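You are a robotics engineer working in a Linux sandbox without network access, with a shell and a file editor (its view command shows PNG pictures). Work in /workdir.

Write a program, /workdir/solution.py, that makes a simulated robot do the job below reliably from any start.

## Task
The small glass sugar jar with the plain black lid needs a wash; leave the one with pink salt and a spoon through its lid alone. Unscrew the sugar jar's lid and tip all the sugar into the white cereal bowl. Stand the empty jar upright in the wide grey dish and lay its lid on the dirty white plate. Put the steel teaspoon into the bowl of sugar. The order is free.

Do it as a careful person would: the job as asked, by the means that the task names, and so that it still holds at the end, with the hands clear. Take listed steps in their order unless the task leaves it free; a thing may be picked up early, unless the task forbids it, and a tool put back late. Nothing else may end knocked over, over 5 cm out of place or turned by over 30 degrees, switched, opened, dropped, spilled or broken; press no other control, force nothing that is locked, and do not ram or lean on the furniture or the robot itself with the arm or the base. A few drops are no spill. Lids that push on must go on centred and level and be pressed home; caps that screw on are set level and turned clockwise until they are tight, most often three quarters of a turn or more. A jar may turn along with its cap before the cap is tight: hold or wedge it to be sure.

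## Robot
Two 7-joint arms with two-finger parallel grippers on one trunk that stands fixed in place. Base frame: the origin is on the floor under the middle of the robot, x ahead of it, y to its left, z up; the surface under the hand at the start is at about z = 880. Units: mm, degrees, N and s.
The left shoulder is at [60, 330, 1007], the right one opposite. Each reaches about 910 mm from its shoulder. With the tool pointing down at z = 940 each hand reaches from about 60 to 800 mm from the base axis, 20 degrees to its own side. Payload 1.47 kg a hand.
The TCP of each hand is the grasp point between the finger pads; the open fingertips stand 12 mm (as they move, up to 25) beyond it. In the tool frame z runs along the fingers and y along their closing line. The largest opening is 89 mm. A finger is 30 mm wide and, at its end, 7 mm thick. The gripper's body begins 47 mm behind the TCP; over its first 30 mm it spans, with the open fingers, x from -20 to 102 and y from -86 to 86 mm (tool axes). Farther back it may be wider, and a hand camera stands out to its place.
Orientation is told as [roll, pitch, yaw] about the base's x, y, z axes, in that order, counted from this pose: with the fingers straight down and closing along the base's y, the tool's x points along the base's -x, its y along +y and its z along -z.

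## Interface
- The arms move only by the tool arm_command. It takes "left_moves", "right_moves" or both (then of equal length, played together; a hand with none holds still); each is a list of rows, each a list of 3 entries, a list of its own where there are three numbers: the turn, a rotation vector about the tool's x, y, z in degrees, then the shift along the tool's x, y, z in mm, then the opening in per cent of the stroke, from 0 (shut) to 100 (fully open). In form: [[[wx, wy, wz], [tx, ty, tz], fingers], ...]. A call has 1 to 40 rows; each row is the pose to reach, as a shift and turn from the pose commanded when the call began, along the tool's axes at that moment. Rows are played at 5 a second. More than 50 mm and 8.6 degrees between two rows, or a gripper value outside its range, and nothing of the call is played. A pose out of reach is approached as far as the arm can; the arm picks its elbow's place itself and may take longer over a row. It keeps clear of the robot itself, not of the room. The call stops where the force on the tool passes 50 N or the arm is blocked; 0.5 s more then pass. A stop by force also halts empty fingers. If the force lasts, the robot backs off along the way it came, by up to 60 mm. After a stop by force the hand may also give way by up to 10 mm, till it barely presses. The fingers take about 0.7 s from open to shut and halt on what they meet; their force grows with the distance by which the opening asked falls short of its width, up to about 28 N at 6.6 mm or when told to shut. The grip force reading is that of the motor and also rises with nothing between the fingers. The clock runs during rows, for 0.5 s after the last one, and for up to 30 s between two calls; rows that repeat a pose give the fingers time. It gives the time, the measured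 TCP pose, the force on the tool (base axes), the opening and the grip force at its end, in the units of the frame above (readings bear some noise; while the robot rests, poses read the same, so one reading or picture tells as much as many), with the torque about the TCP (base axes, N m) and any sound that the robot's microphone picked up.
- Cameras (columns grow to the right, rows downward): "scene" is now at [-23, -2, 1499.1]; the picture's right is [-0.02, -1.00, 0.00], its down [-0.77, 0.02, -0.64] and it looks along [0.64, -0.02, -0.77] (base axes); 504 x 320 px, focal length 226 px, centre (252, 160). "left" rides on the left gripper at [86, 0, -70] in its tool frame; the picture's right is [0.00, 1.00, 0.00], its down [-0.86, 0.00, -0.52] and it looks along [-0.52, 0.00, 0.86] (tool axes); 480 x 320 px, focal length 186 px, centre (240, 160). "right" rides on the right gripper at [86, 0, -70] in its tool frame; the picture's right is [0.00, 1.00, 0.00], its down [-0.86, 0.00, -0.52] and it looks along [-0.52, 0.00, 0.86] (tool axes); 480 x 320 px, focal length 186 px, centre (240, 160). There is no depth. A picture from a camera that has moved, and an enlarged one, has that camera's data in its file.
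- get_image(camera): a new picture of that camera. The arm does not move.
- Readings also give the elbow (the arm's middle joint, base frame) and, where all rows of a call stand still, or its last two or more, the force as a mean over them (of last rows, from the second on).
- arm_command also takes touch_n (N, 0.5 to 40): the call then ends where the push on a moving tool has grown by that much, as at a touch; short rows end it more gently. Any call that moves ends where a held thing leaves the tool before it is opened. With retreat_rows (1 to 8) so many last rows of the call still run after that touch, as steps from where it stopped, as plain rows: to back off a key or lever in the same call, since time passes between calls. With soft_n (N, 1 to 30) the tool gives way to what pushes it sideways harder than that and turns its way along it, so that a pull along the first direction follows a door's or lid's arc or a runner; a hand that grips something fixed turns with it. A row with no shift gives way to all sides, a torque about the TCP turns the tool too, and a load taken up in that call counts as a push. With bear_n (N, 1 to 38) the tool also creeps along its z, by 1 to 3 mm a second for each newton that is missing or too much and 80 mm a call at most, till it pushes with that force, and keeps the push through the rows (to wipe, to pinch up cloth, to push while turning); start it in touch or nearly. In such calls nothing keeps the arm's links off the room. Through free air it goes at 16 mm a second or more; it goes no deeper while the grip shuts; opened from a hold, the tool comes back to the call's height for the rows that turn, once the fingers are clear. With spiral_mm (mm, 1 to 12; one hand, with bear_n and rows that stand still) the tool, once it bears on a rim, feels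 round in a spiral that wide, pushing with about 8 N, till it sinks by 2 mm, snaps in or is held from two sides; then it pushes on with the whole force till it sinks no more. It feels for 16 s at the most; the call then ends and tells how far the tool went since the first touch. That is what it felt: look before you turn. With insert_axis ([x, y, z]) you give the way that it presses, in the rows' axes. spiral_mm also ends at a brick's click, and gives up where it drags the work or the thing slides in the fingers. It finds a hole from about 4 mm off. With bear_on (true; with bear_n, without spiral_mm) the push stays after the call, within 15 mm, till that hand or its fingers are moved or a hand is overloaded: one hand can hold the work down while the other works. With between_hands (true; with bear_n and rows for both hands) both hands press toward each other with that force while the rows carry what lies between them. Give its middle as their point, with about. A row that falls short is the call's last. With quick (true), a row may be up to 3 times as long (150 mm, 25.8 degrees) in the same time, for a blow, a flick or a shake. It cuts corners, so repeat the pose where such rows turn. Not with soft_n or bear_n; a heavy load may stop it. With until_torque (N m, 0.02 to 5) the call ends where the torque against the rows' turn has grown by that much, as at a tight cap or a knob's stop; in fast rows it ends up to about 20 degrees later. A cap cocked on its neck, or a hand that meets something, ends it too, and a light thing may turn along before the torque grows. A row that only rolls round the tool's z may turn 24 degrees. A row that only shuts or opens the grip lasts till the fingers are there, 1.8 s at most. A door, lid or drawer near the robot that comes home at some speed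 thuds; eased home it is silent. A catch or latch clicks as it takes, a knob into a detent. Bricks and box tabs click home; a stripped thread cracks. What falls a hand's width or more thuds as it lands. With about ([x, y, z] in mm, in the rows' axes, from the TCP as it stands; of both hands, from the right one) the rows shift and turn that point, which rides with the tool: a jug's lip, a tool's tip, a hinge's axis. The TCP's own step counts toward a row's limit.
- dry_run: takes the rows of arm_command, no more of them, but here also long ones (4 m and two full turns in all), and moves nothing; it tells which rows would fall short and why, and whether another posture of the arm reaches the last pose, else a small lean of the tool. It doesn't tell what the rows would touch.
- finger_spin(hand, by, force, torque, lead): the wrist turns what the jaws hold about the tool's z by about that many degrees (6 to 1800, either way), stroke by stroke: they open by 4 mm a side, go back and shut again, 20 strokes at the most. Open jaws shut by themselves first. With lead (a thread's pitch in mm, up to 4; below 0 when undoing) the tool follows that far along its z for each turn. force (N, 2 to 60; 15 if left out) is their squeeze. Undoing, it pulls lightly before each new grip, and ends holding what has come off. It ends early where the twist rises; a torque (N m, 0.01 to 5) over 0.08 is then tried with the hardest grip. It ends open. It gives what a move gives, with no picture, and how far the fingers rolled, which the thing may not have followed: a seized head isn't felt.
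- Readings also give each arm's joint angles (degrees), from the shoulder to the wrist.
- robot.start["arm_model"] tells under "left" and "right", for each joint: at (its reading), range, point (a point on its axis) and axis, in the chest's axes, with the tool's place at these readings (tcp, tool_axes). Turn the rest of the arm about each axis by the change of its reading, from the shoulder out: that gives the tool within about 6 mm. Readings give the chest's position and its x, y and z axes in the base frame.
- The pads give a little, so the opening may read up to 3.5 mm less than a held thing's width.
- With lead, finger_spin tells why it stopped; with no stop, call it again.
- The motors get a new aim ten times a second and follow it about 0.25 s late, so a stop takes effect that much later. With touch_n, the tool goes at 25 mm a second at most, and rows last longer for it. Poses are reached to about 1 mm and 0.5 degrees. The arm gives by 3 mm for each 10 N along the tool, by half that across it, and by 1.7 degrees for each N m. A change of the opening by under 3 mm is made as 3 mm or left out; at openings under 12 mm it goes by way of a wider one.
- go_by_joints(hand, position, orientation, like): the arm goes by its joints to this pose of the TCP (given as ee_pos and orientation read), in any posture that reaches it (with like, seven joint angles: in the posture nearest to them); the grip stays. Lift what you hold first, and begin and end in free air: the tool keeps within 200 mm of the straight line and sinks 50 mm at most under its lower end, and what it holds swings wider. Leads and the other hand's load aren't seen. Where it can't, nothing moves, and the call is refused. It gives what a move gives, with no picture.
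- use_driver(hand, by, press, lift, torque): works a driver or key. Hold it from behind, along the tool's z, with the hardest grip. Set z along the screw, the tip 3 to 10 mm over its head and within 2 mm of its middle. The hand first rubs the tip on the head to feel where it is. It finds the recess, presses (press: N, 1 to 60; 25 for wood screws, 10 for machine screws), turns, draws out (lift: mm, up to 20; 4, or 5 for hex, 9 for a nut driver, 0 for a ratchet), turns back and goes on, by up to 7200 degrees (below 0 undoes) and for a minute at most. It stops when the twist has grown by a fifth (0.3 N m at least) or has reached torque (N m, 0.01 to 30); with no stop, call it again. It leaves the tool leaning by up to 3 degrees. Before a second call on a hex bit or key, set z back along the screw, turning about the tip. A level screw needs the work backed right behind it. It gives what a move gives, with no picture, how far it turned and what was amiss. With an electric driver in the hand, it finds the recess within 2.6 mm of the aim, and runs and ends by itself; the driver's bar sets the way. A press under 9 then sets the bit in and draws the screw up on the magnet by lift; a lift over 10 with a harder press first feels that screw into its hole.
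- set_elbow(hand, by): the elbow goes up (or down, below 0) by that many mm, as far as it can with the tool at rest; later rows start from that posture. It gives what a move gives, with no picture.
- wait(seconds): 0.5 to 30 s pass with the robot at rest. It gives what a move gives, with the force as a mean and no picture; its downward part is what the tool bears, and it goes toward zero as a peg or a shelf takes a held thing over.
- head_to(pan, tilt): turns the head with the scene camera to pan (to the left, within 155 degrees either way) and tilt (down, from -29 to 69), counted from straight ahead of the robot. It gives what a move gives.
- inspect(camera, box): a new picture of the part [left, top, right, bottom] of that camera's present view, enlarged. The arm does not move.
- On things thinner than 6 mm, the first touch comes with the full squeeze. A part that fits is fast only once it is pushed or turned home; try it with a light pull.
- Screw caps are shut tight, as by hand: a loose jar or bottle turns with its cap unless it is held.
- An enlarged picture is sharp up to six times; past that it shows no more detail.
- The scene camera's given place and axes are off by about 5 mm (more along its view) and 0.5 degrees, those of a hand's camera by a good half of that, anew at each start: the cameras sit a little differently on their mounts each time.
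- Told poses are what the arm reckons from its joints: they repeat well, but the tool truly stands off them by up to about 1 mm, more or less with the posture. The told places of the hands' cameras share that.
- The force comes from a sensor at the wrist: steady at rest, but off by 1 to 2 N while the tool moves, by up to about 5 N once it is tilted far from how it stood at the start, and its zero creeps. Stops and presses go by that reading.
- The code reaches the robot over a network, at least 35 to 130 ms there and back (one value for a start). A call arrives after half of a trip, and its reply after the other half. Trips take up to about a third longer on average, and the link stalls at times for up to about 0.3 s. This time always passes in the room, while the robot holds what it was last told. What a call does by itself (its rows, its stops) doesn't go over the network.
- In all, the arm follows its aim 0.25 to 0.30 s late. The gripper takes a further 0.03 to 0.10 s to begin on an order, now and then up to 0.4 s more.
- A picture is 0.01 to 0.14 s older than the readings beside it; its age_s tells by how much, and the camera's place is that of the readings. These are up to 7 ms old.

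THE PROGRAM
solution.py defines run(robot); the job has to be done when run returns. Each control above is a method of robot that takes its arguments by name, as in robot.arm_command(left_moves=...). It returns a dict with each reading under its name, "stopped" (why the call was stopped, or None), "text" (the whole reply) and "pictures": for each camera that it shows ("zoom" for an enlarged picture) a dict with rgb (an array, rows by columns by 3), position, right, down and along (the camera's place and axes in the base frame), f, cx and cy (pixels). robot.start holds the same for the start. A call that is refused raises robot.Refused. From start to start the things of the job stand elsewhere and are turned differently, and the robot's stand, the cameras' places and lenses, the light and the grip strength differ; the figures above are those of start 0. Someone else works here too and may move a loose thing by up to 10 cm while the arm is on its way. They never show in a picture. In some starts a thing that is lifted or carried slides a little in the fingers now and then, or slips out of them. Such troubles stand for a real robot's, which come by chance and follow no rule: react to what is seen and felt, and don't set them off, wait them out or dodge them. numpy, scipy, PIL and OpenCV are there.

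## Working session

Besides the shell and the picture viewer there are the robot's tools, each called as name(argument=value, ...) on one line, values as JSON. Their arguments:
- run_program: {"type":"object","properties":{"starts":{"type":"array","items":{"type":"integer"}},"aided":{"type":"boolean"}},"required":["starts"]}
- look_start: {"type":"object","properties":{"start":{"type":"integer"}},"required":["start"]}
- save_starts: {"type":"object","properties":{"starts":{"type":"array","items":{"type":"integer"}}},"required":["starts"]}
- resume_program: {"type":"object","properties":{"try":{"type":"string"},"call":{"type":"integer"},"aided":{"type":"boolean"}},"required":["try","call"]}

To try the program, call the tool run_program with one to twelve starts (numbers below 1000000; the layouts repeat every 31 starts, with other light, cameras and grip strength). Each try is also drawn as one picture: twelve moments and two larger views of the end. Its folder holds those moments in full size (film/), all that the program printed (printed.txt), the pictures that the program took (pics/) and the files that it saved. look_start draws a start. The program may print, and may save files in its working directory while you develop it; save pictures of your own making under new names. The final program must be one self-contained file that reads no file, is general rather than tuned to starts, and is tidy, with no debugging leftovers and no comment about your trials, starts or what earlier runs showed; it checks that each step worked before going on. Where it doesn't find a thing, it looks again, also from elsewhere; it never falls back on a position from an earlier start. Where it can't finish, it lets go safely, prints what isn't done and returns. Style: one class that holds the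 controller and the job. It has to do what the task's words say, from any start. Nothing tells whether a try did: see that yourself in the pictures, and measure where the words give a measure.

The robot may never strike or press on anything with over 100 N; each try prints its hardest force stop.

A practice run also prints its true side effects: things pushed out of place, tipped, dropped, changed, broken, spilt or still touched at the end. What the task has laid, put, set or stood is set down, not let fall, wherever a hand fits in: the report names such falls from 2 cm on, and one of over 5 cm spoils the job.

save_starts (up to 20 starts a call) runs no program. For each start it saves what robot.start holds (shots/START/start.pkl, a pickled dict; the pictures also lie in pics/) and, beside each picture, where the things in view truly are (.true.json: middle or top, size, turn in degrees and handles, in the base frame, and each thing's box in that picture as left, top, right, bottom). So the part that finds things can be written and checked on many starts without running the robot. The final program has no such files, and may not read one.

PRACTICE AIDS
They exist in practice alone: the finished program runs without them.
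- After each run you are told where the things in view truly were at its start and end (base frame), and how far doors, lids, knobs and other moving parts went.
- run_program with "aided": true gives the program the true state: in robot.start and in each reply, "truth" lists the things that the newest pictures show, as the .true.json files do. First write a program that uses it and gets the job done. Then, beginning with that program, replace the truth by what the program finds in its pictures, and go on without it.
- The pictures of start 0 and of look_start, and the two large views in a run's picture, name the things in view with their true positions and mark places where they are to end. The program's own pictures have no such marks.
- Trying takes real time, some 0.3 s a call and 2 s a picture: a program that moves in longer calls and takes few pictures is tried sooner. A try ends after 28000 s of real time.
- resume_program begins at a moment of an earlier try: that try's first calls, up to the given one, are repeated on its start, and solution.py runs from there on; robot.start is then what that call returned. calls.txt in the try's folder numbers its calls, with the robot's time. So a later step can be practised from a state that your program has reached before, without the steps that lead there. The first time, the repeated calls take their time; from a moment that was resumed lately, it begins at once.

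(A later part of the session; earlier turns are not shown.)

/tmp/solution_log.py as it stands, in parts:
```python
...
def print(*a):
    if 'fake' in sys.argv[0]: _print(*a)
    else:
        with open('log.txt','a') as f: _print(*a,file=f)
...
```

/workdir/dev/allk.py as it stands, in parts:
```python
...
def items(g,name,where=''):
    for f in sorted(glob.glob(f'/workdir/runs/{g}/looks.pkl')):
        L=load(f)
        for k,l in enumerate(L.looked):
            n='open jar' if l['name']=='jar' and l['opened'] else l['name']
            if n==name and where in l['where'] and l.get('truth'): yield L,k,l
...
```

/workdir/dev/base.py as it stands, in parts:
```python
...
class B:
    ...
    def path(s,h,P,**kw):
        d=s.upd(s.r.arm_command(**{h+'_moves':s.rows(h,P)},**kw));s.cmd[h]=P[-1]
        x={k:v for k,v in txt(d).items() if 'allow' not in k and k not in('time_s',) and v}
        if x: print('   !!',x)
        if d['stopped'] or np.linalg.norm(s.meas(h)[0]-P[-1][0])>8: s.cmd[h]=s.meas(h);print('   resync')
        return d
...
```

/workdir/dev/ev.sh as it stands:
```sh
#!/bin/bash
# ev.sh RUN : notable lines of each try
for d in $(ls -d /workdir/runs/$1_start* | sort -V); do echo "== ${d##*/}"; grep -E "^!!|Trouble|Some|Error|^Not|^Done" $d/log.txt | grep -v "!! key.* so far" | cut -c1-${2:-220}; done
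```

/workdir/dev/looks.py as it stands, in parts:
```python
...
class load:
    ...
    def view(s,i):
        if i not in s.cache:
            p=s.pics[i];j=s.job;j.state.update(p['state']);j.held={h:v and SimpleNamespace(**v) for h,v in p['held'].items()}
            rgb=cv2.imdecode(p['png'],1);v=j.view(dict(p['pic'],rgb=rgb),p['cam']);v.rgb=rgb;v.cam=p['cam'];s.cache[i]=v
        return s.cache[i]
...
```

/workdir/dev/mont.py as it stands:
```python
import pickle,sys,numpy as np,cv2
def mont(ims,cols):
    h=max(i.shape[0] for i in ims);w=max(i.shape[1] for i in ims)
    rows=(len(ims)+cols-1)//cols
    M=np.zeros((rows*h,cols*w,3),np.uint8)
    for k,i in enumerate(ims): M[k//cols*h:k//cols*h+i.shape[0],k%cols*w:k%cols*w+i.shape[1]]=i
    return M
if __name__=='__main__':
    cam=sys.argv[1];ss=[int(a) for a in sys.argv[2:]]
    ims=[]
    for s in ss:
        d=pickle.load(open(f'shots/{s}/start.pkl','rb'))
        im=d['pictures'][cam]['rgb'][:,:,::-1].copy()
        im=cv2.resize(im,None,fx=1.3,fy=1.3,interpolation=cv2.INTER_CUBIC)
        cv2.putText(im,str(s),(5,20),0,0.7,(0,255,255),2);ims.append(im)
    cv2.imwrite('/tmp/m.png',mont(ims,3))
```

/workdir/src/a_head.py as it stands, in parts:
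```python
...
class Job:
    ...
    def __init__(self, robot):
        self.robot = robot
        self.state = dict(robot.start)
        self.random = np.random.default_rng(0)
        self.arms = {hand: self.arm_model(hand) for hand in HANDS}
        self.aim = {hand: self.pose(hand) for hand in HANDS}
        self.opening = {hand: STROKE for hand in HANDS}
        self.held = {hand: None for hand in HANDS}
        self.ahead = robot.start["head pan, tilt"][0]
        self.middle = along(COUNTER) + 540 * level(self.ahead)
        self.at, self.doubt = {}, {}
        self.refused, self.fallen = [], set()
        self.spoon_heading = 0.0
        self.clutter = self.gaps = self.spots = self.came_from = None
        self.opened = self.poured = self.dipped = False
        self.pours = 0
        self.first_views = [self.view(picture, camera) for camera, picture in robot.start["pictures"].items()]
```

run_program(starts=[118,151,124,125,126,127,128,129,130,131,132,133])

```text
start 118: the program ran to its end; ended at 263 s after 194 calls; force stops 0; side effects: none; picture: runs/030_start118/film.png
truly, at the start (base frame, mm): sugar jar middle [332.0, -95.0, 932.0], turned 75.0 degrees; cereal bowl middle [535.0, 68.0, 914.0], turned 17.0 degrees; pasta bowl middle [420.0, -320.0, 902.0], turned -90.0 degrees; sugar jar lid middle [332.0, -95.0, 981.0], turned 75.0 degrees; lunch plate middle [655.0, 300.0, 890.0], turned -90.0 degrees; teaspoon middle [631.0, -69.0, 887.0], turned -14.0 degrees; lid middle [580.0, 438.0, 996.0], turned -60.0 degrees
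truly, at the end (base frame, mm): sugar jar middle [425.0, -321.0, 939.0], turned 8.0 degrees; cereal bowl middle [535.0, 68.0, 914.0], turned 17.0 degrees; pasta bowl middle [420.0, -320.0, 902.0], turned -90.0 degrees; sugar jar lid middle [654.0, 299.0, 896.0], turned 125.0 degrees; lunch plate middle [655.0, 300.0, 890.0], turned -90.0 degrees; teaspoon middle [522.0, 91.0, 927.0], turned -49.0 degrees; lid middle [580.0, 438.0, 996.0], turned -60.0 degrees; steel pot clip middle [755.0, -588.0, 1259.0], turned -90.0 degrees; frother plunger middle [755.0, -614.0, 1232.0], turned -90.0 degrees
truly, parts that move: cutlery drawer slides from 0 (shut) to 420 (open) mm: 0 at the start, 0 to 0 on the way, 0 at the end; tea drawer slides from 0 (shut) to 420 (open) mm: 0 at the start, 0 to 0 on the way, 0 at the end; kettle switch turns from 0 (shut) to 14 (open) degrees: 0 at the start, 0 to 0 on the way, 0 at the end; kettle lid turns from 0 (shut) to 82 (open) degrees: -0 at the start, -0 to -0 on the way, -0 at the end; toaster lever slides from 0 (shut) to 76 (open) mm: -0 at the start, -0 to -0 on the way, -0 at the end; toaster browning dial turns from 0 (shut) to 250 (open) degrees: 100 at the start, 100 to 100 on the way, 100 at the end; utensil drawer slides from 0 (shut) to 420 (open) mm: 0 at the start, 0 to 0 on the way, 0 at the end

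start 151: the program ran to its end; ended at 244 s after 178 calls; force stops 0; side effects: none; picture: runs/030_start151/film.png
truly, at the start (base frame, mm): sugar jar middle [505.0, 329.0, 932.0], turned -43.0 degrees; cereal bowl middle [242.0, 537.0, 914.0], turned 136.0 degrees; pasta bowl middle [832.0, 38.0, 902.0], turned 97.0 degrees; sugar jar lid middle [505.0, 329.0, 981.0], turned -43.0 degrees; lunch plate middle [357.0, 781.0, 890.0], turned -45.0 degrees; teaspoon middle [667.0, 507.0, 887.0], turned -33.0 degrees
truly, at the end (base frame, mm): sugar jar middle [834.0, 38.0, 939.0], turned -25.0 degrees; cereal bowl middle [242.0, 537.0, 914.0], turned 136.0 degrees; pasta bowl middle [832.0, 38.0, 902.0], turned 97.0 degrees; sugar jar lid middle [354.0, 783.0, 896.0], turned 57.0 degrees; lunch plate middle [357.0, 781.0, 890.0], turned -45.0 degrees; teaspoon middle [257.0, 514.0, 929.0], turned 113.0 degrees
truly, parts that move: kettle lid turns from 0 (shut) to 82 (open) degrees: -0 at the start, -0 to -0 on the way, -0 at the end; tea drawer slides from 0 (shut) to 420 (open) mm: 0 at the start, 0 to 0 on the way, 0 at the end; cutlery drawer slides from 0 (shut) to 420 (open) mm: 0 at the start, 0 to 0 on the way, 0 at the end; utensil drawer slides from 0 (shut) to 420 (open) mm: 0 at the start, 0 to 0 on the way, 0 at the end; kettle switch turns from 0 (shut) to 14 (open) degrees: 0 at the start, 0 to 0 on the way, 0 at the end; toaster browning dial turns from 0 (shut) to 250 (open) degrees: 100 at the start, 100 to 100 on the way, 100 at the end; toaster lever slides from 0 (shut) to 76 (open) mm: -0 at the start, -0 to -0 on the way, -0 at the end; spray bottle trigger turns from 0 (shut) to 20 (open) degrees: -0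 at the start, -0 to -0 on the way, -0 at the end

start 124: the program ran to its end; ended at 250 s after 182 calls; force stops 0; side effects: none; picture: runs/030_start124/film.png
truly, at the start (base frame, mm): sugar jar middle [351.0, -84.0, 932.0], turned 153.0 degrees; cereal bowl middle [371.0, 103.0, 914.0], turned -64.0 degrees; pasta bowl middle [388.0, -315.0, 902.0], turned -170.0 degrees; sugar jar lid middle [351.0, -84.0, 981.0], turned 153.0 degrees; lunch plate middle [601.0, 284.0, 890.0], turned -6.0 degrees; teaspoon middle [697.0, -52.0, 887.0], turned 115.0 degrees; lid middle [580.0, 438.0, 996.0], turned -60.0 degrees
truly, at the end (base frame, mm): sugar jar middle [393.0, -323.0, 939.0], turned 136.0 degrees; cereal bowl middle [373.0, 102.0, 914.0], turned -66.0 degrees; pasta bowl middle [388.0, -315.0, 902.0], turned -170.0 degrees; sugar jar lid middle [601.0, 284.0, 896.0], turned 50.0 degrees; lunch plate middle [601.0, 284.0, 890.0], turned -6.0 degrees; teaspoon middle [364.0, 126.0, 927.0], turned -59.0 degrees; lid middle [580.0, 438.0, 996.0], turned -60.0 degrees; frother plunger middle [755.0, -614.0, 1232.0], turned -90.0 degrees
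truly, parts that move: cutlery drawer slides from 0 (shut) to 420 (open) mm: 0 at the start, 0 to 0 on the way, 0 at the end; tea drawer slides from 0 (shut) to 420 (open) mm: 0 at the start, 0 to 0 on the way, 0 at the end; toaster browning dial turns from 0 (shut) to 250 (open) degrees: 100 at the start, 100 to 100 on the way, 100 at the end; kettle switch turns from 0 (shut) to 14 (open) degrees: 0 at the start, 0 to 0 on the way, 0 at the end; kettle lid turns from 0 (shut) to 82 (open) degrees: -0 at the start, -0 to -0 on the way, -0 at the end; toaster lever slides from 0 (shut) to 76 (open) mm: -0 at the start, -0 to -0 on the way, -0 at the end; utensil drawer slides from 0 (shut) to 420 (open) mm: 0 at the start, 0 to 0 on the way, 0 at the end; spray bottle trigger turns from 0 (shut) to 20 (open) degrees: -0 at the start, -0 to -0 on the way, -0 at the end

start 125: the program ran to its end; ended at 286 s after 208 calls; force stops 0; side effects: none; picture: runs/030_start125/film.png
truly, at the start (base frame, mm): sugar jar middle [607.0, -54.0, 932.0], turned 29.0 degrees; cereal bowl middle [316.0, 156.0, 914.0], turned -94.0 degrees; pasta bowl middle [351.0, -406.0, 902.0], turned 83.0 degrees; sugar jar lid middle [607.0, -54.0, 981.0], turned 29.0 degrees; lunch plate middle [593.0, 208.0, 890.0], turned 119.0 degrees; teaspoon middle [604.0, -167.0, 887.0], turned 175.0 degrees; sponge middle [550.0, -305.0, 896.0]; dish brush middle [625.0, -228.0, 900.0], turned 1.0 degrees; plastic beaker middle [645.0, -404.0, 977.0], turned -90.0 degrees
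truly, at the end (base frame, mm): sugar jar middle [352.0, -405.0, 939.0], turned 38.0 degrees; cereal bowl middle [306.0, 174.0, 914.0], turned -96.0 degrees; pasta bowl middle [351.0, -406.0, 902.0], turned 83.0 degrees; sugar jar lid middle [588.0, 211.0, 896.0], turned -119.0 degrees; lunch plate middle [593.0, 208.0, 890.0], turned 119.0 degrees; teaspoon middle [304.0, 197.0, 927.0], turned -78.0 degrees; lid middle [530.0, 438.0, 996.0], turned -60.0 degrees; steel pot clip middle [705.0, -588.0, 1259.0], turned -90.0 degrees; frother plunger middle [705.0, -614.0, 1232.0], turned -90.0 degrees; cutlery caddy middle [717.0, -618.0, 1212.0], turned -90.0 degrees; plastic spoon middle [741.0, -604.0, 1234.0], turned 10.0 degrees; juice box middle [530.0, 438.0, 939.0], turned -60.0 degrees
truly, parts that move: kettle lid turns from 0 (shut) to 82 (open) degrees: -0 at the start, -0 to -0 on the way, -0 at the end; toaster browning dial turns from 0 (shut) to 250 (open) degrees: 100 at the start, 100 to 100 on the way, 100 at the end; spray bottle trigger turns from 0 (shut) to 20 (open) degrees: -0 at the start, -0 to -0 on the way, -0 at the end; kettle switch turns from 0 (shut) to 14 (open) degrees: 0 at the start, 0 to 0 on the way, 0 at the end; tea drawer slides from 0 (shut) to 420 (open) mm: 0 at the start, 0 to 0 on the way, 0 at the end; toaster lever slides from 0 (shut) to 76 (open) mm: -0 at the start, -0 to -0 on the way, -0 at the end; cutlery drawer slides from 0 (shut) to 420 (open) mm: 0 at the start, 0 to 0 on the way, 0 at the end; utensil drawer slides from 0 (shut) to 420 (open) mm: 0 at the start, 0 to 0 on the way, 0 at the end

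start 126: the program ran to its end; ended at 273 s after 201 calls; force stops 0; side effects: none; picture: runs/030_start126/film.png
truly, at the start (base frame, mm): sugar jar middle [677.0, 38.0, 932.0], turned -101.0 degrees; cereal bowl middle [424.0, 248.0, 914.0], turned 63.0 degrees; pasta bowl middle [383.0, -297.0, 902.0], turned -80.0 degrees; sugar jar lid middle [677.0, 38.0, 981.0], turned -101.0 degrees; lunch plate middle [655.0, 300.0, 890.0], turned -90.0 degrees; teaspoon middle [661.0, -109.0, 887.0], turned -6.0 degrees; lid middle [580.0, 438.0, 996.0], turned -60.0 degrees
truly, at the end (base frame, mm): sugar jar middle [385.0, -291.0, 939.0], turned -117.0 degrees; cereal bowl middle [424.0, 248.0, 914.0], turned 63.0 degrees; pasta bowl middle [383.0, -297.0, 902.0], turned -80.0 degrees; sugar jar lid middle [653.0, 297.0, 896.0], turned -136.0 degrees; lunch plate middle [655.0, 300.0, 890.0], turned -90.0 degrees; teaspoon middle [415.0, 273.0, 927.0], turned -65.0 degrees; lid middle [580.0, 438.0, 996.0], turned -60.0 degrees; steel pot clip middle [755.0, -588.0, 1259.0], turned -90.0 degrees; frother plunger middle [755.0, -614.0, 1232.0], turned -90.0 degrees
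truly, parts that move: toaster lever slides from 0 (shut) to 76 (open) mm: -0 at the start, -0 to -0 on the way, -0 at the end; toaster browning dial turns from 0 (shut) to 250 (open) degrees: 100 at the start, 100 to 100 on the way, 100 at the end; kettle lid turns from 0 (shut) to 82 (open) degrees: -0 at the start, -0 to -0 on the way, -0 at the end; kettle switch turns from 0 (shut) to 14 (open) degrees: 0 at the start, 0 to 0 on the way, 0 at the end; tea drawer slides from 0 (shut) to 420 (open) mm: 0 at the start, 0 to 0 on the way, 0 at the end; cutlery drawer slides from 0 (shut) to 420 (open) mm: 0 at the start, 0 to 0 on the way, 0 at the end; utensil drawer slides from 0 (shut) to 420 (open) mm: 0 at the start, 0 to 0 on the way, 0 at the end; spray bottle trigger turns from 0 (shut) to 20 (open) degrees: -0 at the start, -0 to -0 on the way, -0 at the end

start 127: the program ran to its end; ended at 268 s after 197 calls; force stops 0; side effects: none; picture: runs/030_start127/film.png
truly, at the start (base frame, mm): sugar jar middle [631.0, -77.0, 932.0], turned -141.0 degrees; cereal bowl middle [408.0, 107.0, 914.0], turned -17.0 degrees; pasta bowl middle [527.0, -548.0, 902.0], turned -5.0 degrees; sugar jar lid middle [631.0, -77.0, 981.0], turned -141.0 degrees; lunch plate middle [660.0, 165.0, 890.0], turned -62.0 degrees; teaspoon middle [653.0, -180.0, 887.0], turned -178.0 degrees
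truly, at the end (base frame, mm): sugar jar middle [521.0, -541.0, 939.0], turned -153.0 degrees; cereal bowl middle [408.0, 107.0, 914.0], turned -17.0 degrees; pasta bowl middle [527.0, -548.0, 902.0], turned -5.0 degrees; sugar jar lid middle [661.0, 169.0, 896.0], turned 56.0 degrees; lunch plate middle [660.0, 165.0, 890.0], turned -62.0 degrees; teaspoon middle [388.0, 131.0, 929.0], turned -40.0 degrees; lid middle [630.0, 388.0, 996.0], turned -60.0 degrees
truly, parts that move: toaster browning dial turns from 0 (shut) to 250 (open) degrees: 100 at the start, 100 to 100 on the way, 100 at the end; toaster lever slides from 0 (shut) to 76 (open) mm: -0 at the start, -0 to -0 on the way, -0 at the end; kettle lid turns from 0 (shut) to 82 (open) degrees: -0 at the start, -0 to -0 on the way, -0 at the end; kettle switch turns from 0 (shut) to 14 (open) degrees: 0 at the start, 0 to 0 on the way, 0 at the end; tea drawer slides from 0 (shut) to 420 (open) mm: 0 at the start, 0 to 0 on the way, 0 at the end; cutlery drawer slides from 0 (shut) to 420 (open) mm: 0 at the start, 0 to 0 on the way, 0 at the end; utensil drawer slides from 0 (shut) to 420 (open) mm: 0 at the start, 0 to 0 on the way, 0 at the end

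start 128: the program ran to its end; ended at 256 s after 184 calls; force stops 0; side effects: juice box tipped; juice box was pushed out of place; picture: runs/030_start128/film.png
truly, at the start (base frame, mm): sugar jar middle [294.0, -153.0, 932.0], turned -144.0 degrees; cereal bowl middle [476.0, -91.0, 914.0], turned 161.0 degrees; pasta bowl middle [341.0, -376.0, 902.0], turned -102.0 degrees; sugar jar lid middle [294.0, -153.0, 981.0], turned -144.0 degrees; lunch plate middle [547.0, 165.0, 890.0], turned -19.0 degrees; teaspoon middle [623.0, -137.0, 887.0], turned -106.0 degrees; kettle lid middle [841.0, 114.0, 1095.0], turned to -0.0 degrees (shut 0.0, open 82.0); kettle switch middle [743.0, 62.0, 918.0], turned to 0.0 degrees (shut 0.0, open 14.0); lid middle [530.0, 338.0, 996.0], turned -60.0 degrees; kettle middle [840.0, 86.0, 994.0], turned -90.0 degrees; juice box middle [530.0, 338.0, 939.0], turned -60.0 degrees; mug middle [772.0, -110.0, 927.0], turned 105.0 degrees; latte mug middle [775.0, -225.0, 947.0], turned -75.0 degrees; tea drawer middle [469.0, 0.0, 754.0], slid to 0.0 (shut 0.0, open 420.0)
truly, at the end (base frame, mm): sugar jar middle [341.0, -376.0, 939.0], turned 173.0 degrees; cereal bowl middle [476.0, -91.0, 914.0], turned 161.0 degrees; pasta bowl middle [341.0, -376.0, 902.0], turned -102.0 degrees; sugar jar lid middle [545.0, 161.0, 896.0], turned 172.0 degrees; lunch plate middle [547.0, 165.0, 890.0], turned -19.0 degrees; teaspoon middle [481.0, -115.0, 927.0], turned 103.0 degrees; steel pot clip middle [705.0, -688.0, 1259.0], turned -90.0 degrees; frother plunger middle [705.0, -714.0, 1232.0], turned -90.0 degrees; slice of bread middle [399.0, 459.0, 893.0]
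truly, parts that move: kettle lid turns from 0 (shut) to 82 (open) degrees: -0 at the start, -0 to -0 on the way, -0 at the end; kettle switch turns from 0 (shut) to 14 (open) degrees: 0 at the start, 0 to 0 on the way, 0 at the end; tea drawer slides from 0 (shut) to 420 (open) mm: 0 at the start, 0 to 0 on the way, 0 at the end; toaster lever slides from 0 (shut) to 76 (open) mm: -0 at the start, -0 to 14.8 on the way, -0 at the end; toaster browning dial turns from 0 (shut) to 250 (open) degrees: 100 at the start, 100 to 100 on the way, 100 at the end; toaster cancel button slides from 0 (shut) to 2 (open) mm: -0 at the start, -0 to -0 on the way, -0 at the end; kitchen scale tare button slides from 0 (shut) to 2 (open) mm: -0 at the start, -0 to -0 on the way, -0 at the end; cutlery drawer slides from 0 (shut) to 420 (open) mm: 0 at the start, 0 to 0 on the way, 0 at the end

start 129: the program ran to its end; ended at 240 s after 174 calls; force stops 0; side effects: none; picture: runs/030_start129/film.png
truly, at the start (base frame, mm): sugar jar middle [468.0, -6.0, 932.0], turned -95.0 degrees; cereal bowl middle [628.0, 11.0, 914.0], turned 8.0 degrees; pasta bowl middle [451.0, -431.0, 902.0], turned -11.0 degrees; sugar jar lid middle [468.0, -6.0, 981.0], turned -95.0 degrees; lunch plate middle [705.0, 250.0, 890.0], turned -90.0 degrees; teaspoon middle [700.0, -147.0, 887.0], turned 29.0 degrees
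truly, at the end (base frame, mm): sugar jar middle [450.0, -433.0, 939.0], turned -166.0 degrees; cereal bowl middle [628.0, 11.0, 914.0], turned 7.0 degrees; pasta bowl middle [451.0, -431.0, 902.0], turned -11.0 degrees; sugar jar lid middle [700.0, 252.0, 896.0], turned 95.0 degrees; lunch plate middle [705.0, 250.0, 890.0], turned -90.0 degrees; teaspoon middle [654.0, 18.0, 927.0], turned 180.0 degrees; lid middle [630.0, 388.0, 996.0], turned -60.0 degrees
truly, parts that move: cutlery drawer slides from 0 (shut) to 420 (open) mm: 0 at the start, 0 to 0 on the way, 0 at the end; tea drawer slides from 0 (shut) to 420 (open) mm: 0 at the start, 0 to 0 on the way, 0 at the end; kettle switch turns from 0 (shut) to 14 (open) degrees: 0 at the start, 0 to 0 on the way, 0 at the end; toaster browning dial turns from 0 (shut) to 250 (open) degrees: 100 at the start, 100 to 100 on the way, 100 at the end; kettle lid turns from 0 (shut) to 82 (open) degrees: -0 at the start, -0 to -0 on the way, -0 at the end; toaster lever slides from 0 (shut) to 76 (open) mm: -0 at the start, -0 to -0 on the way, -0 at the end; utensil drawer slides from 0 (shut) to 420 (open) mm: 0 at the start, 0 to 0 on the way, 0 at the end; spray bottle trigger turns from 0 (shut) to 20 (open) degrees: -0 at the start, -0 to -0 on the way, -0 at the end

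start 130: the program ran to its end; ended at 249 s after 186 calls; force stops 0; side effects: none; picture: runs/030_start130/film.png
truly, at the start (base frame, mm): sugar jar middle [335.0, -144.0, 932.0], turned -77.0 degrees; cereal bowl middle [380.0, 55.0, 914.0], turned 27.0 degrees; pasta bowl middle [378.0, -343.0, 902.0], turned -91.0 degrees; sugar jar lid middle [335.0, -144.0, 981.0], turned -77.0 degrees; lunch plate middle [598.0, 232.0, 890.0], turned 0.0 degrees; teaspoon middle [554.0, -58.0, 887.0], turned -84.0 degrees
truly, at the end (base frame, mm): sugar jar middle [379.0, -346.0, 939.0], turned -107.0 degrees; cereal bowl middle [380.0, 55.0, 914.0], turned 27.0 degrees; pasta bowl middle [378.0, -343.0, 902.0], turned -91.0 degrees; sugar jar lid middle [600.0, 231.0, 896.0], turned -98.0 degrees; lunch plate middle [598.0, 232.0, 890.0], turned 0.0 degrees; teaspoon middle [360.0, 70.0, 927.0], turned -43.0 degrees; lid middle [580.0, 438.0, 996.0], turned -60.0 degrees
truly, parts that move: cutlery drawer slides from 0 (shut) to 420 (open) mm: 0 at the start, 0 to 0 on the way, 0 at the end; tea drawer slides from 0 (shut) to 420 (open) mm: 0 at the start, 0 to 0 on the way, 0 at the end; toaster browning dial turns from 0 (shut) to 250 (open) degrees: 100 at the start, 100 to 100 on the way, 100 at the end; toaster lever slides from 0 (shut) to 76 (open) mm: -0 at the start, -0 to -0 on the way, -0 at the end; kettle switch turns from 0 (shut) to 14 (open) degrees: 0 at the start, 0 to 0 on the way, 0 at the end; kettle lid turns from 0 (shut) to 82 (open) degrees: -0 at the start, -0 to -0 on the way, -0 at the end; utensil drawer slides from 0 (shut) to 420 (open) mm: 0 at the start, 0 to 0 on the way, 0 at the end

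start 131: the program ran to its end; ended at 232 s after 170 calls; force stops 0; side effects: none; picture: runs/030_start131/film.png
truly, at the start (base frame, mm): sugar jar middle [551.0, 94.0, 932.0], turned 50.0 degrees; cereal bowl middle [458.0, 313.0, 914.0], turned 42.0 degrees; pasta bowl middle [470.0, -270.0, 902.0], turned -90.0 degrees; sugar jar lid middle [551.0, 94.0, 981.0], turned 50.0 degrees; lunch plate middle [725.0, 236.0, 890.0], turned 0.0 degrees; teaspoon middle [717.0, -32.0, 887.0], turned 157.0 degrees
truly, at the end (base frame, mm): sugar jar middle [468.0, -272.0, 939.0], turned 27.0 degrees; cereal bowl middle [458.0, 313.0, 914.0], turned 42.0 degrees; pasta bowl middle [470.0, -270.0, 902.0], turned -90.0 degrees; sugar jar lid middle [724.0, 235.0, 896.0], turned -153.0 degrees; lunch plate middle [725.0, 236.0, 890.0], turned 0.0 degrees; teaspoon middle [478.0, 329.0, 927.0], turned -137.0 degrees; lid middle [630.0, 488.0, 996.0], turned -60.0 degrees
truly, parts that move: cutlery drawer slides from 0 (shut) to 420 (open) mm: 0 at the start, 0 to 0 on the way, 0 at the end; tea drawer slides from 0 (shut) to 420 (open) mm: 0 at the start, 0 to 0 on the way, 0 at the end; kettle switch turns from 0 (shut) to 14 (open) degrees: 0 at the start, 0 to 0 on the way, 0 at the end; kettle lid turns from 0 (shut) to 82 (open) degrees: -0 at the start, -0 to -0 on the way, -0 at the end; toaster browning dial turns from 0 (shut) to 250 (open) degrees: 100 at the start, 100 to 100 on the way, 100 at the end; utensil drawer slides from 0 (shut) to 420 (open) mm: 0 at the start, 0 to 0 on the way, 0 at the end; spray bottle trigger turns from 0 (shut) to 20 (open) degrees: -0 at the start, -0 to -0 on the way, -0 at the end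; toaster lever slides from 0 (shut) to 76 (open) mm: -0 at the start, -0 to -0 on the way, -0 at the end

start 132: the program ran to its end; ended at 474 s after 334 calls; force stops 0; side effects: none; picture: runs/030_start132/film.png
truly, at the start (base frame, mm): sugar jar middle [620.0, -96.0, 932.0], turned 9.0 degrees; cereal bowl middle [459.0, 116.0, 914.0], turned -106.0 degrees; pasta bowl middle [464.0, -447.0, 902.0], turned 88.0 degrees; sugar jar lid middle [620.0, -96.0, 981.0], turned 9.0 degrees; lunch plate middle [722.0, 260.0, 890.0], turned 98.0 degrees; teaspoon middle [680.0, -172.0, 887.0], turned 2.0 degrees
truly, at the end (base frame, mm): sugar jar middle [463.0, -443.0, 939.0], turned -82.0 degrees; cereal bowl middle [459.0, 116.0, 914.0], turned -106.0 degrees; pasta bowl middle [464.0, -447.0, 902.0], turned 88.0 degrees; sugar jar lid middle [714.0, 257.0, 896.0], turned -39.0 degrees; lunch plate middle [722.0, 260.0, 890.0], turned 98.0 degrees; teaspoon middle [436.0, 127.0, 926.0], turned -28.0 degrees; lid middle [630.0, 438.0, 996.0], turned -60.0 degrees
truly, parts that move: kettle lid turns from 0 (shut) to 82 (open) degrees: -0 at the start, -0 to -0 on the way, -0 at the end; toaster browning dial turns from 0 (shut) to 250 (open) degrees: 100 at the start, 100 to 100 on the way, 100 at the end; kettle switch turns from 0 (shut) to 14 (open) degrees: 0 at the start, 0 to 0 on the way, 0 at the end; toaster lever slides from 0 (shut) to 76 (open) mm: -0 at the start, -0 to -0 on the way, -0 at the end; tea drawer slides from 0 (shut) to 420 (open) mm: 0 at the start, 0 to 0 on the way, 0 at the end; spray bottle trigger turns from 0 (shut) to 20 (open) degrees: -0 at the start, -0 to -0 on the way, -0 at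 the end; cutlery drawer slides from 0 (shut) to 420 (open) mm: 0 at the start, 0 to 0 on the way, 0 at the end; utensil drawer slides from 0 (shut) to 420 (open) mm: 0 at the start, 0 to 0 on the way, 0 at the end

start 133: the program ran to its end; ended at 305 s after 223 calls; force stops 0; side effects: none; picture: runs/030_start133/film.png
truly, at the start (base frame, mm): sugar jar middle [482.0, -200.0, 932.0], turned 88.0 degrees; cereal bowl middle [577.0, 52.0, 914.0], turned -89.0 degrees; pasta bowl middle [498.0, -588.0, 902.0], turned 145.0 degrees; sugar jar lid middle [482.0, -200.0, 981.0], turned 88.0 degrees; lunch plate middle [705.0, 250.0, 890.0], turned -90.0 degrees; teaspoon middle [745.0, -77.0, 887.0], turned -126.0 degrees
truly, at the end (base frame, mm): sugar jar middle [499.0, -591.0, 939.0], turned 6.0 degrees; cereal bowl middle [577.0, 52.0, 914.0], turned -89.0 degrees; pasta bowl middle [498.0, -588.0, 902.0], turned 145.0 degrees; sugar jar lid middle [712.0, 255.0, 896.0], turned 42.0 degrees; lunch plate middle [705.0, 250.0, 890.0], turned -90.0 degrees; teaspoon middle [574.0, 82.0, 927.0], turned -77.0 degrees; lid middle [630.0, 388.0, 996.0], turned -60.0 degrees
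truly, parts that move: cutlery drawer slides from 0 (shut) to 420 (open) mm: 0 at the start, 0 to 0 on the way, 0 at the end; tea drawer slides from 0 (shut) to 420 (open) mm: 0 at the start, 0 to 0 on the way, 0 at the end; toaster browning dial turns from 0 (shut) to 250 (open) degrees: 100 at the start, 100 to 100 on the way, 100 at the end; kettle switch turns from 0 (shut) to 14 (open) degrees: 0 at the start, 0 to 0 on the way, 0 at the end; kettle lid turns from 0 (shut) to 82 (open) degrees: -0 at the start, -0 to -0 on the way, -0 at the end; toaster lever slides from 0 (shut) to 76 (open) mm: -0 at the start, -0 to -0 on the way, -0 at the end; utensil drawer slides from 0 (shut) to 420 (open) mm: 0 at the start, 0 to 0 on the way, 0 at the end; spray bottle trigger turns from 0 (shut) to 20 (open) degrees: -0 at the start, -0 to -0 on the way, -0 at the end
```

```bash
cd /workdir; bash dev/ev.sh 030 160 | grep -v handle | head -60; grep -v "find\|close_in" runs/030_start128/log.txt | cut -c1-170 | head -70
```

```text
== 030_start118
Done 262.8
== 030_start124
Done 249.2
== 030_start125
!! stopped 141.3 stopped in row 5 (right hand): the held thing left the tool; the commanded pose is now the measured one
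Trouble: the jar slipped out of the right hand.
Done 285.4
== 030_start126
Done 272.4
== 030_start127
Done 268.0
== 030_start128
Done 255.2
== 030_start129
Done 239.3
== 030_start130
Done 248.6
== 030_start131
Done 231.5
== 030_start132
Trouble: the spoon is no longer where it was.
Trouble: the spoon is no longer where it was.
Trouble: the spoon is no longer where it was.
Trouble: the spoon is no longer where it was.
Trouble: the spoon is no longer where it was.
Done 472.9
== 030_start133
Trouble: the spoon was moved.
Done 304.9
== 030_start151
Done 244.2
      route right 3 [41, 41, 41] worst 22 at 0/36 0.0
    6.0 release right [340.8, -470.5, 1339.9] F [1.0, 2.6, 4.5] T [-0.73, 0.4, -0.15] w 88.9 0.0 
      route left 3 [30, 30, 30] worst 23 at 0/36 6.0
    11.6 release left [354.3, 438.5, 1340.3] F [-0.2, -1.4, -0.9] T [-0.03, -0.02, 0.05] w 88.9 0.0 
      route right 3 [31, 31, 31] worst 22 at 0/36 12.7
      route right 3 [31, 31, 31] worst 22 at 0/36 17.7
      route left 3 [31, 31, 31] worst 22 at 0/36 22.4
      route left 3 [31, 31, 31] worst 22 at 0/36 27.0
      plan plan_side right cost 46.9 [-47.9, 10.0] [89, 6, -8, 141, -51, 100, 154] 0.3s
      plan plan_twist left cost 3.2 [-44.7, 86.5, 0.5] [34, 13, 34, 93, -8, 76, -23] 0.6s
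      plan plan_lid left cost 0.3 [81.5, -0.4, 0.0, 0.2, -5.1] [17, 12, 1, 113, 0, 55, 100] 1.3s
      plan plan_side left cost 16.9 [-46.5, 58.0] [-17, 43, 88, 150, -154, 73, 129] 0.4s
      plan plan_twist right cost 6.2 [-44.4, 89.5, 1.8] [-2, -43, 28, 139, 19, 81, 108] 0.7s
      plan plan_lid right cost 2.0 [28.3, 6.2, 3.1, 0.0, -31.5] [31, 46, 25, 65, -22, 67, 27] 1.3s
      plan plan_side left cost 5.6 [-45.4, 57.3] [-16, 41, 88, 150, -152, 74, 130] 0.3s
      route left 3 [85, 77, 60] worst 0 at 0/36 31.8
    53.2 approach left [251.2, -109.7, 1046.5] F [-0.3, -1.4, -1.3] T [-0.12, -0.08, 0.12] w 88.9 0.1 
      use jar/l:6 [-45.4, 57.3] [-16, 41, 88, 150, -152, 74, 130]
    58.2 hold_jar left [290.4, -149.6, 936.4] F [-0.5, -1.5, -1.2] T [-0.12, -0.08, 0.14] w 88.9 0.1 
    59.9 grip left [290.1, -149.6, 936.3] F [-0.4, -1.4, -1.3] T [-0.13, -0.09, 0.15] w 65.4 27.8 
      plan plan_twist right cost 6.2 [-40.7, 83.7, 5.9] [-7, -45, 32, 139, 22, 83, 100] 0.6s
      route right 1 [194] worst 0 at 0/12 59.9
    68.9 approach right [288.3, -155.7, 1091.2] F [0.3, 0.4, 0.0] T [-0.05, 0.04, 0.01] w 88.9 0.0 
      use None/r:6 [-40.7, 83.7, 5.9] [-7, -45, 32, 139, 22, 83, 100]
    70.3 unscrew right [292.8, -152.6, 1025.9] F [-0.2, 0.1, 0.1] T [-0.02, -0.01, 0.01] w 88.9 0.0 
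    71.2 unscrew right [294.9, -154.0, 1025.8] F [0.4, 0.5, 0.1] T [-0.07, 0.06, 0.01] w 88.9 0.1 
    72.1 unscrew right [294.7, -154.0, 991.4] F [0.6, 0.4, 0.3] T [-0.05, 0.09, 0.01] w 88.9 0.1 
    73.8 grip right [294.2, -154.2, 991.6] F [-0.5, -0.1, 0.2] T [-0.04, 0.05, 0.0] w 68.0 28.1 
    76.6 unscrew right [294.6, -153.5, 992.3] F [0.0, 0.7, 2.9] T [-0.02, 0.02, -0.05] w 68.0 28.2 
    77.3 shift right [294.3, -154.2, 993.5] F [1.0, 2.5, -4.1] T [-0.01, -0.06, -0.02] w 68.0 28.1 
    78.1 comes_off right [294.9, -153.5, 992.4] F [0.8, 1.9, 1.7] T [0.01, 0.06, 0.01] w 68.0 27.6 
    79.1 release right [294.6, -153.9, 991.8] F [0.2, 0.1, 0.1] T [-0.02, 0.04, 0.02] w 88.9 0.1 
    80.6 unscrew right [294.4, -154.7, 990.9] F [0.3, 0.4, 0.1] T [-0.05, 0.04, 0.02] w 88.9 0.0 
    82.3 grip right [294.1, -154.3, 991.4] F [-1.5, -1.2, 0.7] T [-0.02, 0.01, 0.03] w 68.0 27.7 
    85.1 unscrew right [295.0, -153.4, 992.7] F [0.9, 1.1, 0.1] T [-0.08, 0.05, -0.05] w 68.0 28.3 
    85.9 shift right [294.5, -154.2, 994.4] F [1.3, 1.9, -5.4] T [-0.07, -0.06, -0.02] w 68.0 27.9 
    86.6 comes_off right [294.7, -153.8, 992.8] F [0.9, 2.0, 0.0] T [-0.09, 0.02, 0.0] w 68.0 27.8 
    87.6 release right [294.6, -154.1, 992.7] F [0.1, 0.1, 0.0] T [-0.01, 0.02, 0.02] w 88.9 0.1 
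    89.3 unscrew right [294.6, -154.2, 992.0] F [0.2, -0.1, 0.2] T [0.03, 0.03, 0.01] w 88.9 0.0 
    91.0 grip right [294.3, -154.2, 992.6] F [-0.4, -0.2, 0.2] T [0.04, 0.07, 0.02] w 66.9 27.5 
    93.7 unscrew right [294.8, -153.8, 992.8] F [0.6, 1.9, 0.0] T [-0.01, 0.05, 0.01] w 66.9 27.6 
    94.5 shift right [294.5, -154.1, 996.8] F [0.4, 0.8, -0.3] T [-0.04, 0.01, 0.01] w 66.9 27.9 
    95.3 shift right [294.4, -154.2, 1001.1] F [0.1, 0.6, 0.0] T [-0.02, -0.01, 0.02] w 66.9 27.6 
    96.0 shift right [294.7, -154.0, 1005.5] F [0.2, 0.1, -0.4] T [-0.02, 0.03, 0.01] w 66.9 27.6 
    96.8 shift right [294.4, -154.4, 1008.7] F [0.1, 0.3, -0.1] T [-0.04, 0.02, 0.01] w 66.9 28.2 
    98.0 unscrew right [294.3, -154.7, 1031.3] F [0.3, 0.0, -0.2] T [0.0, 0.04, 0.01] w 66.9 27.7 
      plan plan_lid right cost 2.6 [66.8, 6.6, 4.4, 4.2, -31.2] [23, 49, 37, 65, -27, 68, -9] 1.2s
      route right 1 [9] worst 0 at 0/12 98.0
    104.8 approach right [543.9, 160.7, 1035.9] F [0.3, 0.7, 0.3] T [-0.11, 0.04, 0.0] w 65.7 25.0 
      use plate/r:3 [66.8, 6.6, 4.4, 4.2, -31.2] [23, 49, 37, 65, -27, 68, -9]
    106.9 set_down right [544.9, 161.0, 926.8] F [0.0, 0.3, 0.3] T [-0.04, 0.0, 0.01] w 65.7 25.0 
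    108.7 set_down right [544.5, 161.7, 911.2] F [0.2, 0.1, 1.1] T [-0.02, 0.01, 0.01] w 65.7 25.2 touch
    109.7 release right [544.5, 161.7, 911.1] F [0.2, 0.1, 0.4] T [-0.02, 0.02, 0.01] w 88.9 0.0 
    111.4 lay_lid right [523.2, 140.3, 1004.9] F [0.3, 0.1, -0.1] T [-0.02, 0.02, 0.0] w 88.9 0.0 
      route right 1 [93] worst 0 at 0/12 111.4
    117.4 release left [289.9, -149.5, 936.5] F [-0.4, -1.3, -1.4] T [-0.14, -0.1, 0.12] w 88.9 0.1 
    119.3 unscrew left [251.2, -110.2, 1046.3] F [-0.2, -1.3, -1.8] T [-0.18, -0.15, 0.1] w 88.9 0.1 
      plan plan_side left cost 1.9 [-46.1, 58.2] [-22, 53, 97, 148, -143, 69, 113] 0.3s
      plan plan_pour left cost 8.0 [26.8, 0.8, -0.9, -12.9, 12.8, 98.5, 5.2] [6, 38, 80, 107, -99, 112, 76] 1.6s
      plan plan_side left cost 1.6 [-62.8, 62.7, 1.3, -15.8] [14, 68, 77, 97, -149, 41, 92] 1.1s
      plan plan_side right cost 4.2 [121.9, 48.2] [-31, -4, 25, 142, 50, 100, -149] 0.3s
      plan plan_pour right cost 6.6 [109.2, 0.8, -1.8, -12.1, 16.7, 89.4, -10.8] [-27, 0, 27, 123, 66, 94, -81] 1.8s
      plan plan_side right cost 1.2 [64.8, 64.8, 2.6, -13.9] [-55, -13, -2, 152, 54, 95, -145] 1.2s
      route left 3 [60, 66, 78] worst 0 at 0/36 119.3
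      plan plan_side right cost 4.2 [121.9, 50.0] [-35, -4, 29, 142, 51, 100, -149] 0.3s
      route right 1 [45] worst 0 at 0/12 137.5
    142.6 approach right [323.2, -199.5, 1066.9] F [0.0, -0.1, 2.0] T [-0.27, -0.22, -0.12] w 88.9 0.0 
      use jar/r:4 [121.9, 50.0] [-35, -4, 29, 142, 51, 100, -149]
    147.8 hold_jar right [297.9, -159.0, 957.2] F [0.0, -0.4, 2.2] T [-0.29, -0.23, -0.14] w 88.9 0.1 
    149.4 grip right [298.0, -158.8, 957.3] F [0.5, -0.2, 2.1] T [-0.28, -0.21, -0.11] w 65.7 28.4 
```

View /workdir/runs/030_start128/film.png

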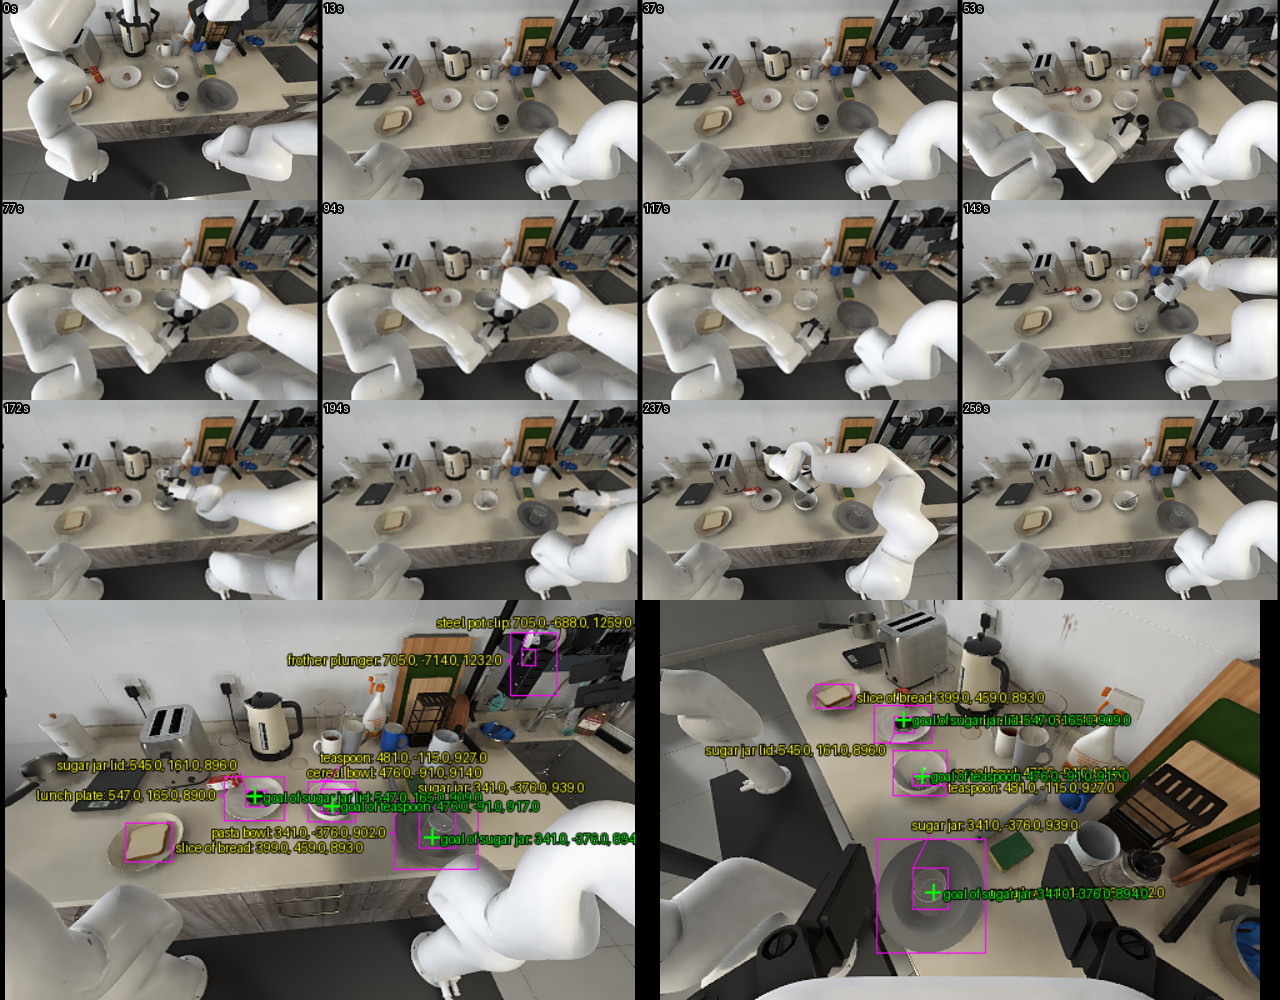

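```bash
cd /workdir; ls runs/030_start128/film; sed -n 24,40p runs/030_start128/calls.txt; cat dev/looks.py | head -40; python - <<'EOF'
import pickle,numpy as np,cv2
d=pickle.load(open('/workdir/runs/030_start128/looks.pkl','rb'))
c=d['clutter'];print(c.shape,c.max(),d['start']['head pan, tilt'])
im=cv2.applyColorMap((c*9).astype(np.uint8),cv2.COLORMAP_JET)[::-1,::-1]
im=cv2.resize(im,None,fx=4,fy=4,interpolation=cv2.INTER_NEAREST)
a=np.radians(d['start']['head pan, tilt'][0]);mid=540*np.array([np.cos(a),np.sin(a)])
for n,p in dict(juice=(530,338),kettle=(840,86),jar=(294,-153),plate=(547,165),base=(0,0)).items():
    i,j=(np.array(p)-mid+800)/10
    cv2.putText(im,'+'+n,(int((160-j)*4)-4,int((160-i)*4)+4),0,.4,(255,255,255))
cv2.imwrite('/tmp/c.png',im)
EOF
```

```text
00_0s.png
01_13s.png
02_37s.png
03_53s.png
04_77s.png
05_94s.png
06_117s.png
07_143s.png
08_172s.png
09_194s.png
10_237s.png
11_256s.png
24 27.1 s get_image
25 29.0 s go_by_joints
26 30.4 s go_by_joints
27 31.8 s go_by_joints
28 37.2 s get_image
29 45.0 s go_by_joints
30 46.6 s go_by_joints
31 48.1 s go_by_joints
32 49.7 s go_by_joints
33 51.0 s go_by_joints
34 52.4 s go_by_joints
35 52.4 s dry_run
36 53.2 s arm_command
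37 53.3 s get_image
38 53.4 s get_image
39 53.4 s get_image
40 54.7 s arm_command
import sys,pickle,glob,time,re;sys.path[:0]=['/workdir','/workdir/dev']
import solution as S
from solution import *
from mont import mont
class load:
    def __init__(s,f):
        d=pickle.load(open(f if f.endswith('.pkl') else f'/workdir/runs/{f}/looks.pkl','rb'));s.__dict__.update(d);s.cache={};s.name=f.replace('/looks.pkl','').split('/')[-1]
        s.job=S.Job(SimpleNamespace(start=dict(d['start'],pictures={})))
    def view(s,i):
        if i not in s.cache:
            p=s.pics[i];j=s.job;j.state.update(p['state']);j.held={h:v and SimpleNamespace(**v) for h,v in p['held'].items()}
            rgb=cv2.imdecode(p['png'],1);v=j.view(dict(p['pic'],rgb=rgb),p['cam']);v.rgb=rgb;v.cam=p['cam'];s.cache[i]=v
        return s.cache[i]
    def h0(s,k):
        P=[l for l in s.looked[:k] if l['name']=='spoon' and l.get('truth')];return P[-1]['truth']['yaw'] if P else 0
    def find(s,k,prior=True):
        l=s.looked[k];V=[s.view(i) for i in l['ids']];s.job.opened=l['opened'];s.job.at=dict(l['at']) if prior else {};s.job.doubt=l.get('doubt') or {n:5 for n in s.job.at};s.job.spoon_heading=l.get('h0',s.h0(k));return s.job.find(l['name'],V,l['centre'],l['span'])
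def overlay(v):
    im=v.rgb[:,:,::-1].copy();m=(v.layers[...,3]==1).astype(np.uint8)
    cv2.drawContours(im,cv2.findContours(m,cv2.RETR_LIST,cv2.CHAIN_APPROX_NONE)[0],-1,(0,0,255),1);return im
def ring(im,j,v,name,p,col,heading=0):
    if name=='spoon': X=p+along(8)+along(np.linspace(-70,70,15),level(heading))
    else: X=p+along(LOOKS[name][0][0][1])+LOOKS[name][0][0][0]*level(np.arange(0,360,10.))
    for u in j.project(v,X):
        if abs(u).max()<5000: cv2.circle(im,tuple(int(x+.5) for x in u),1,col,-1)
if __name__=='__main__':  # looks.py cols run:k run:k ...
    ims=[]
    for a in sys.argv[2:]:
        r,k=a.split(':');L=load(r);l=L.looked[int(k)];f=L.find(int(k));n='open jar' if l['name']=='jar' and l['opened'] else l['name']
        for i in l['ids']:
            v=L.view(i);im=overlay(v);ring(im,L.job,v,n,f.place,(0,255,0),f.heading)
            if l.get('truth'): ring(im,L.job,v,n,np.r_[l['truth']['centre'][:2],f.place[2]],(255,0,255),l['truth']['yaw'])
            cv2.putText(im,f'{a} {n} {f.score:.2f}',(3,14),0,.5,(0,255,255));ims.append(im)
    cv2.imwrite('/tmp/m.png',mont(ims,int(sys.argv[1])))
(161, 161) 26 [-5.3, 57.6]
```

View /tmp/c.png

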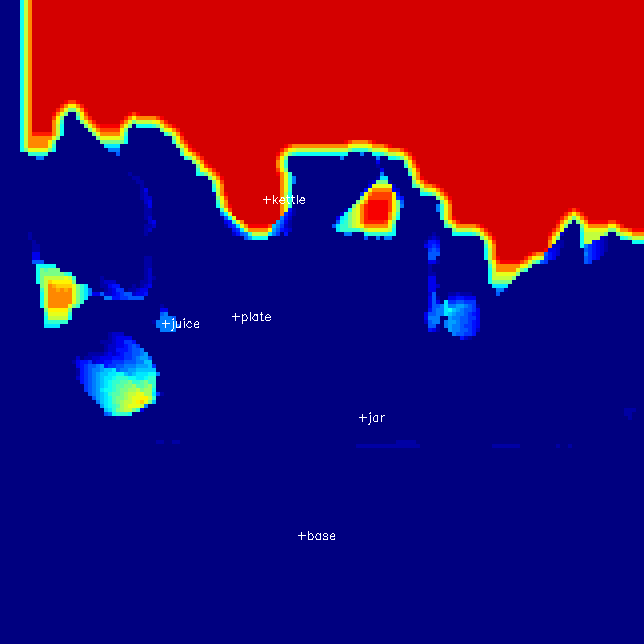

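```bash
cd /workdir; cat > dev/masks.py <<'EOF'
import sys;sys.path[:0]=['/workdir','/workdir/dev']
from looks import *
L=load(sys.argv[1]);ids=L.looked[0]['ids'];ims=[]
for i in range(max(ids)+2):
    v=L.view(i);im=v.rgb[:,:,::-1].copy();m=v.layers[...,2]>.5
    im[m]=(.65*im[m]+.35*np.array([0,255,0])).astype(np.uint8);cv2.putText(im,f'{i} {v.cam}',(3,14),0,.5,(0,255,255));ims.append(im)
cv2.imwrite('/tmp/m.png',mont(ims,3))
EOF
python dev/masks.py 030_start128; cat dev/mont.py
```

```text
import pickle,sys,numpy as np,cv2
def mont(ims,cols):
    h=max(i.shape[0] for i in ims);w=max(i.shape[1] for i in ims)
    rows=(len(ims)+cols-1)//cols
    M=np.zeros((rows*h,cols*w,3),np.uint8)
    for k,i in enumerate(ims): M[k//cols*h:k//cols*h+i.shape[0],k%cols*w:k%cols*w+i.shape[1]]=i
    return M
if __name__=='__main__':
    cam=sys.argv[1];ss=[int(a) for a in sys.argv[2:]]
    ims=[]
    for s in ss:
        d=pickle.load(open(f'shots/{s}/start.pkl','rb'))
        im=d['pictures'][cam]['rgb'][:,:,::-1].copy()
        im=cv2.resize(im,None,fx=1.3,fy=1.3,interpolation=cv2.INTER_CUBIC)
        cv2.putText(im,str(s),(5,20),0,0.7,(0,255,255),2);ims.append(im)
    cv2.imwrite('/tmp/m.png',mont(ims,3))
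```

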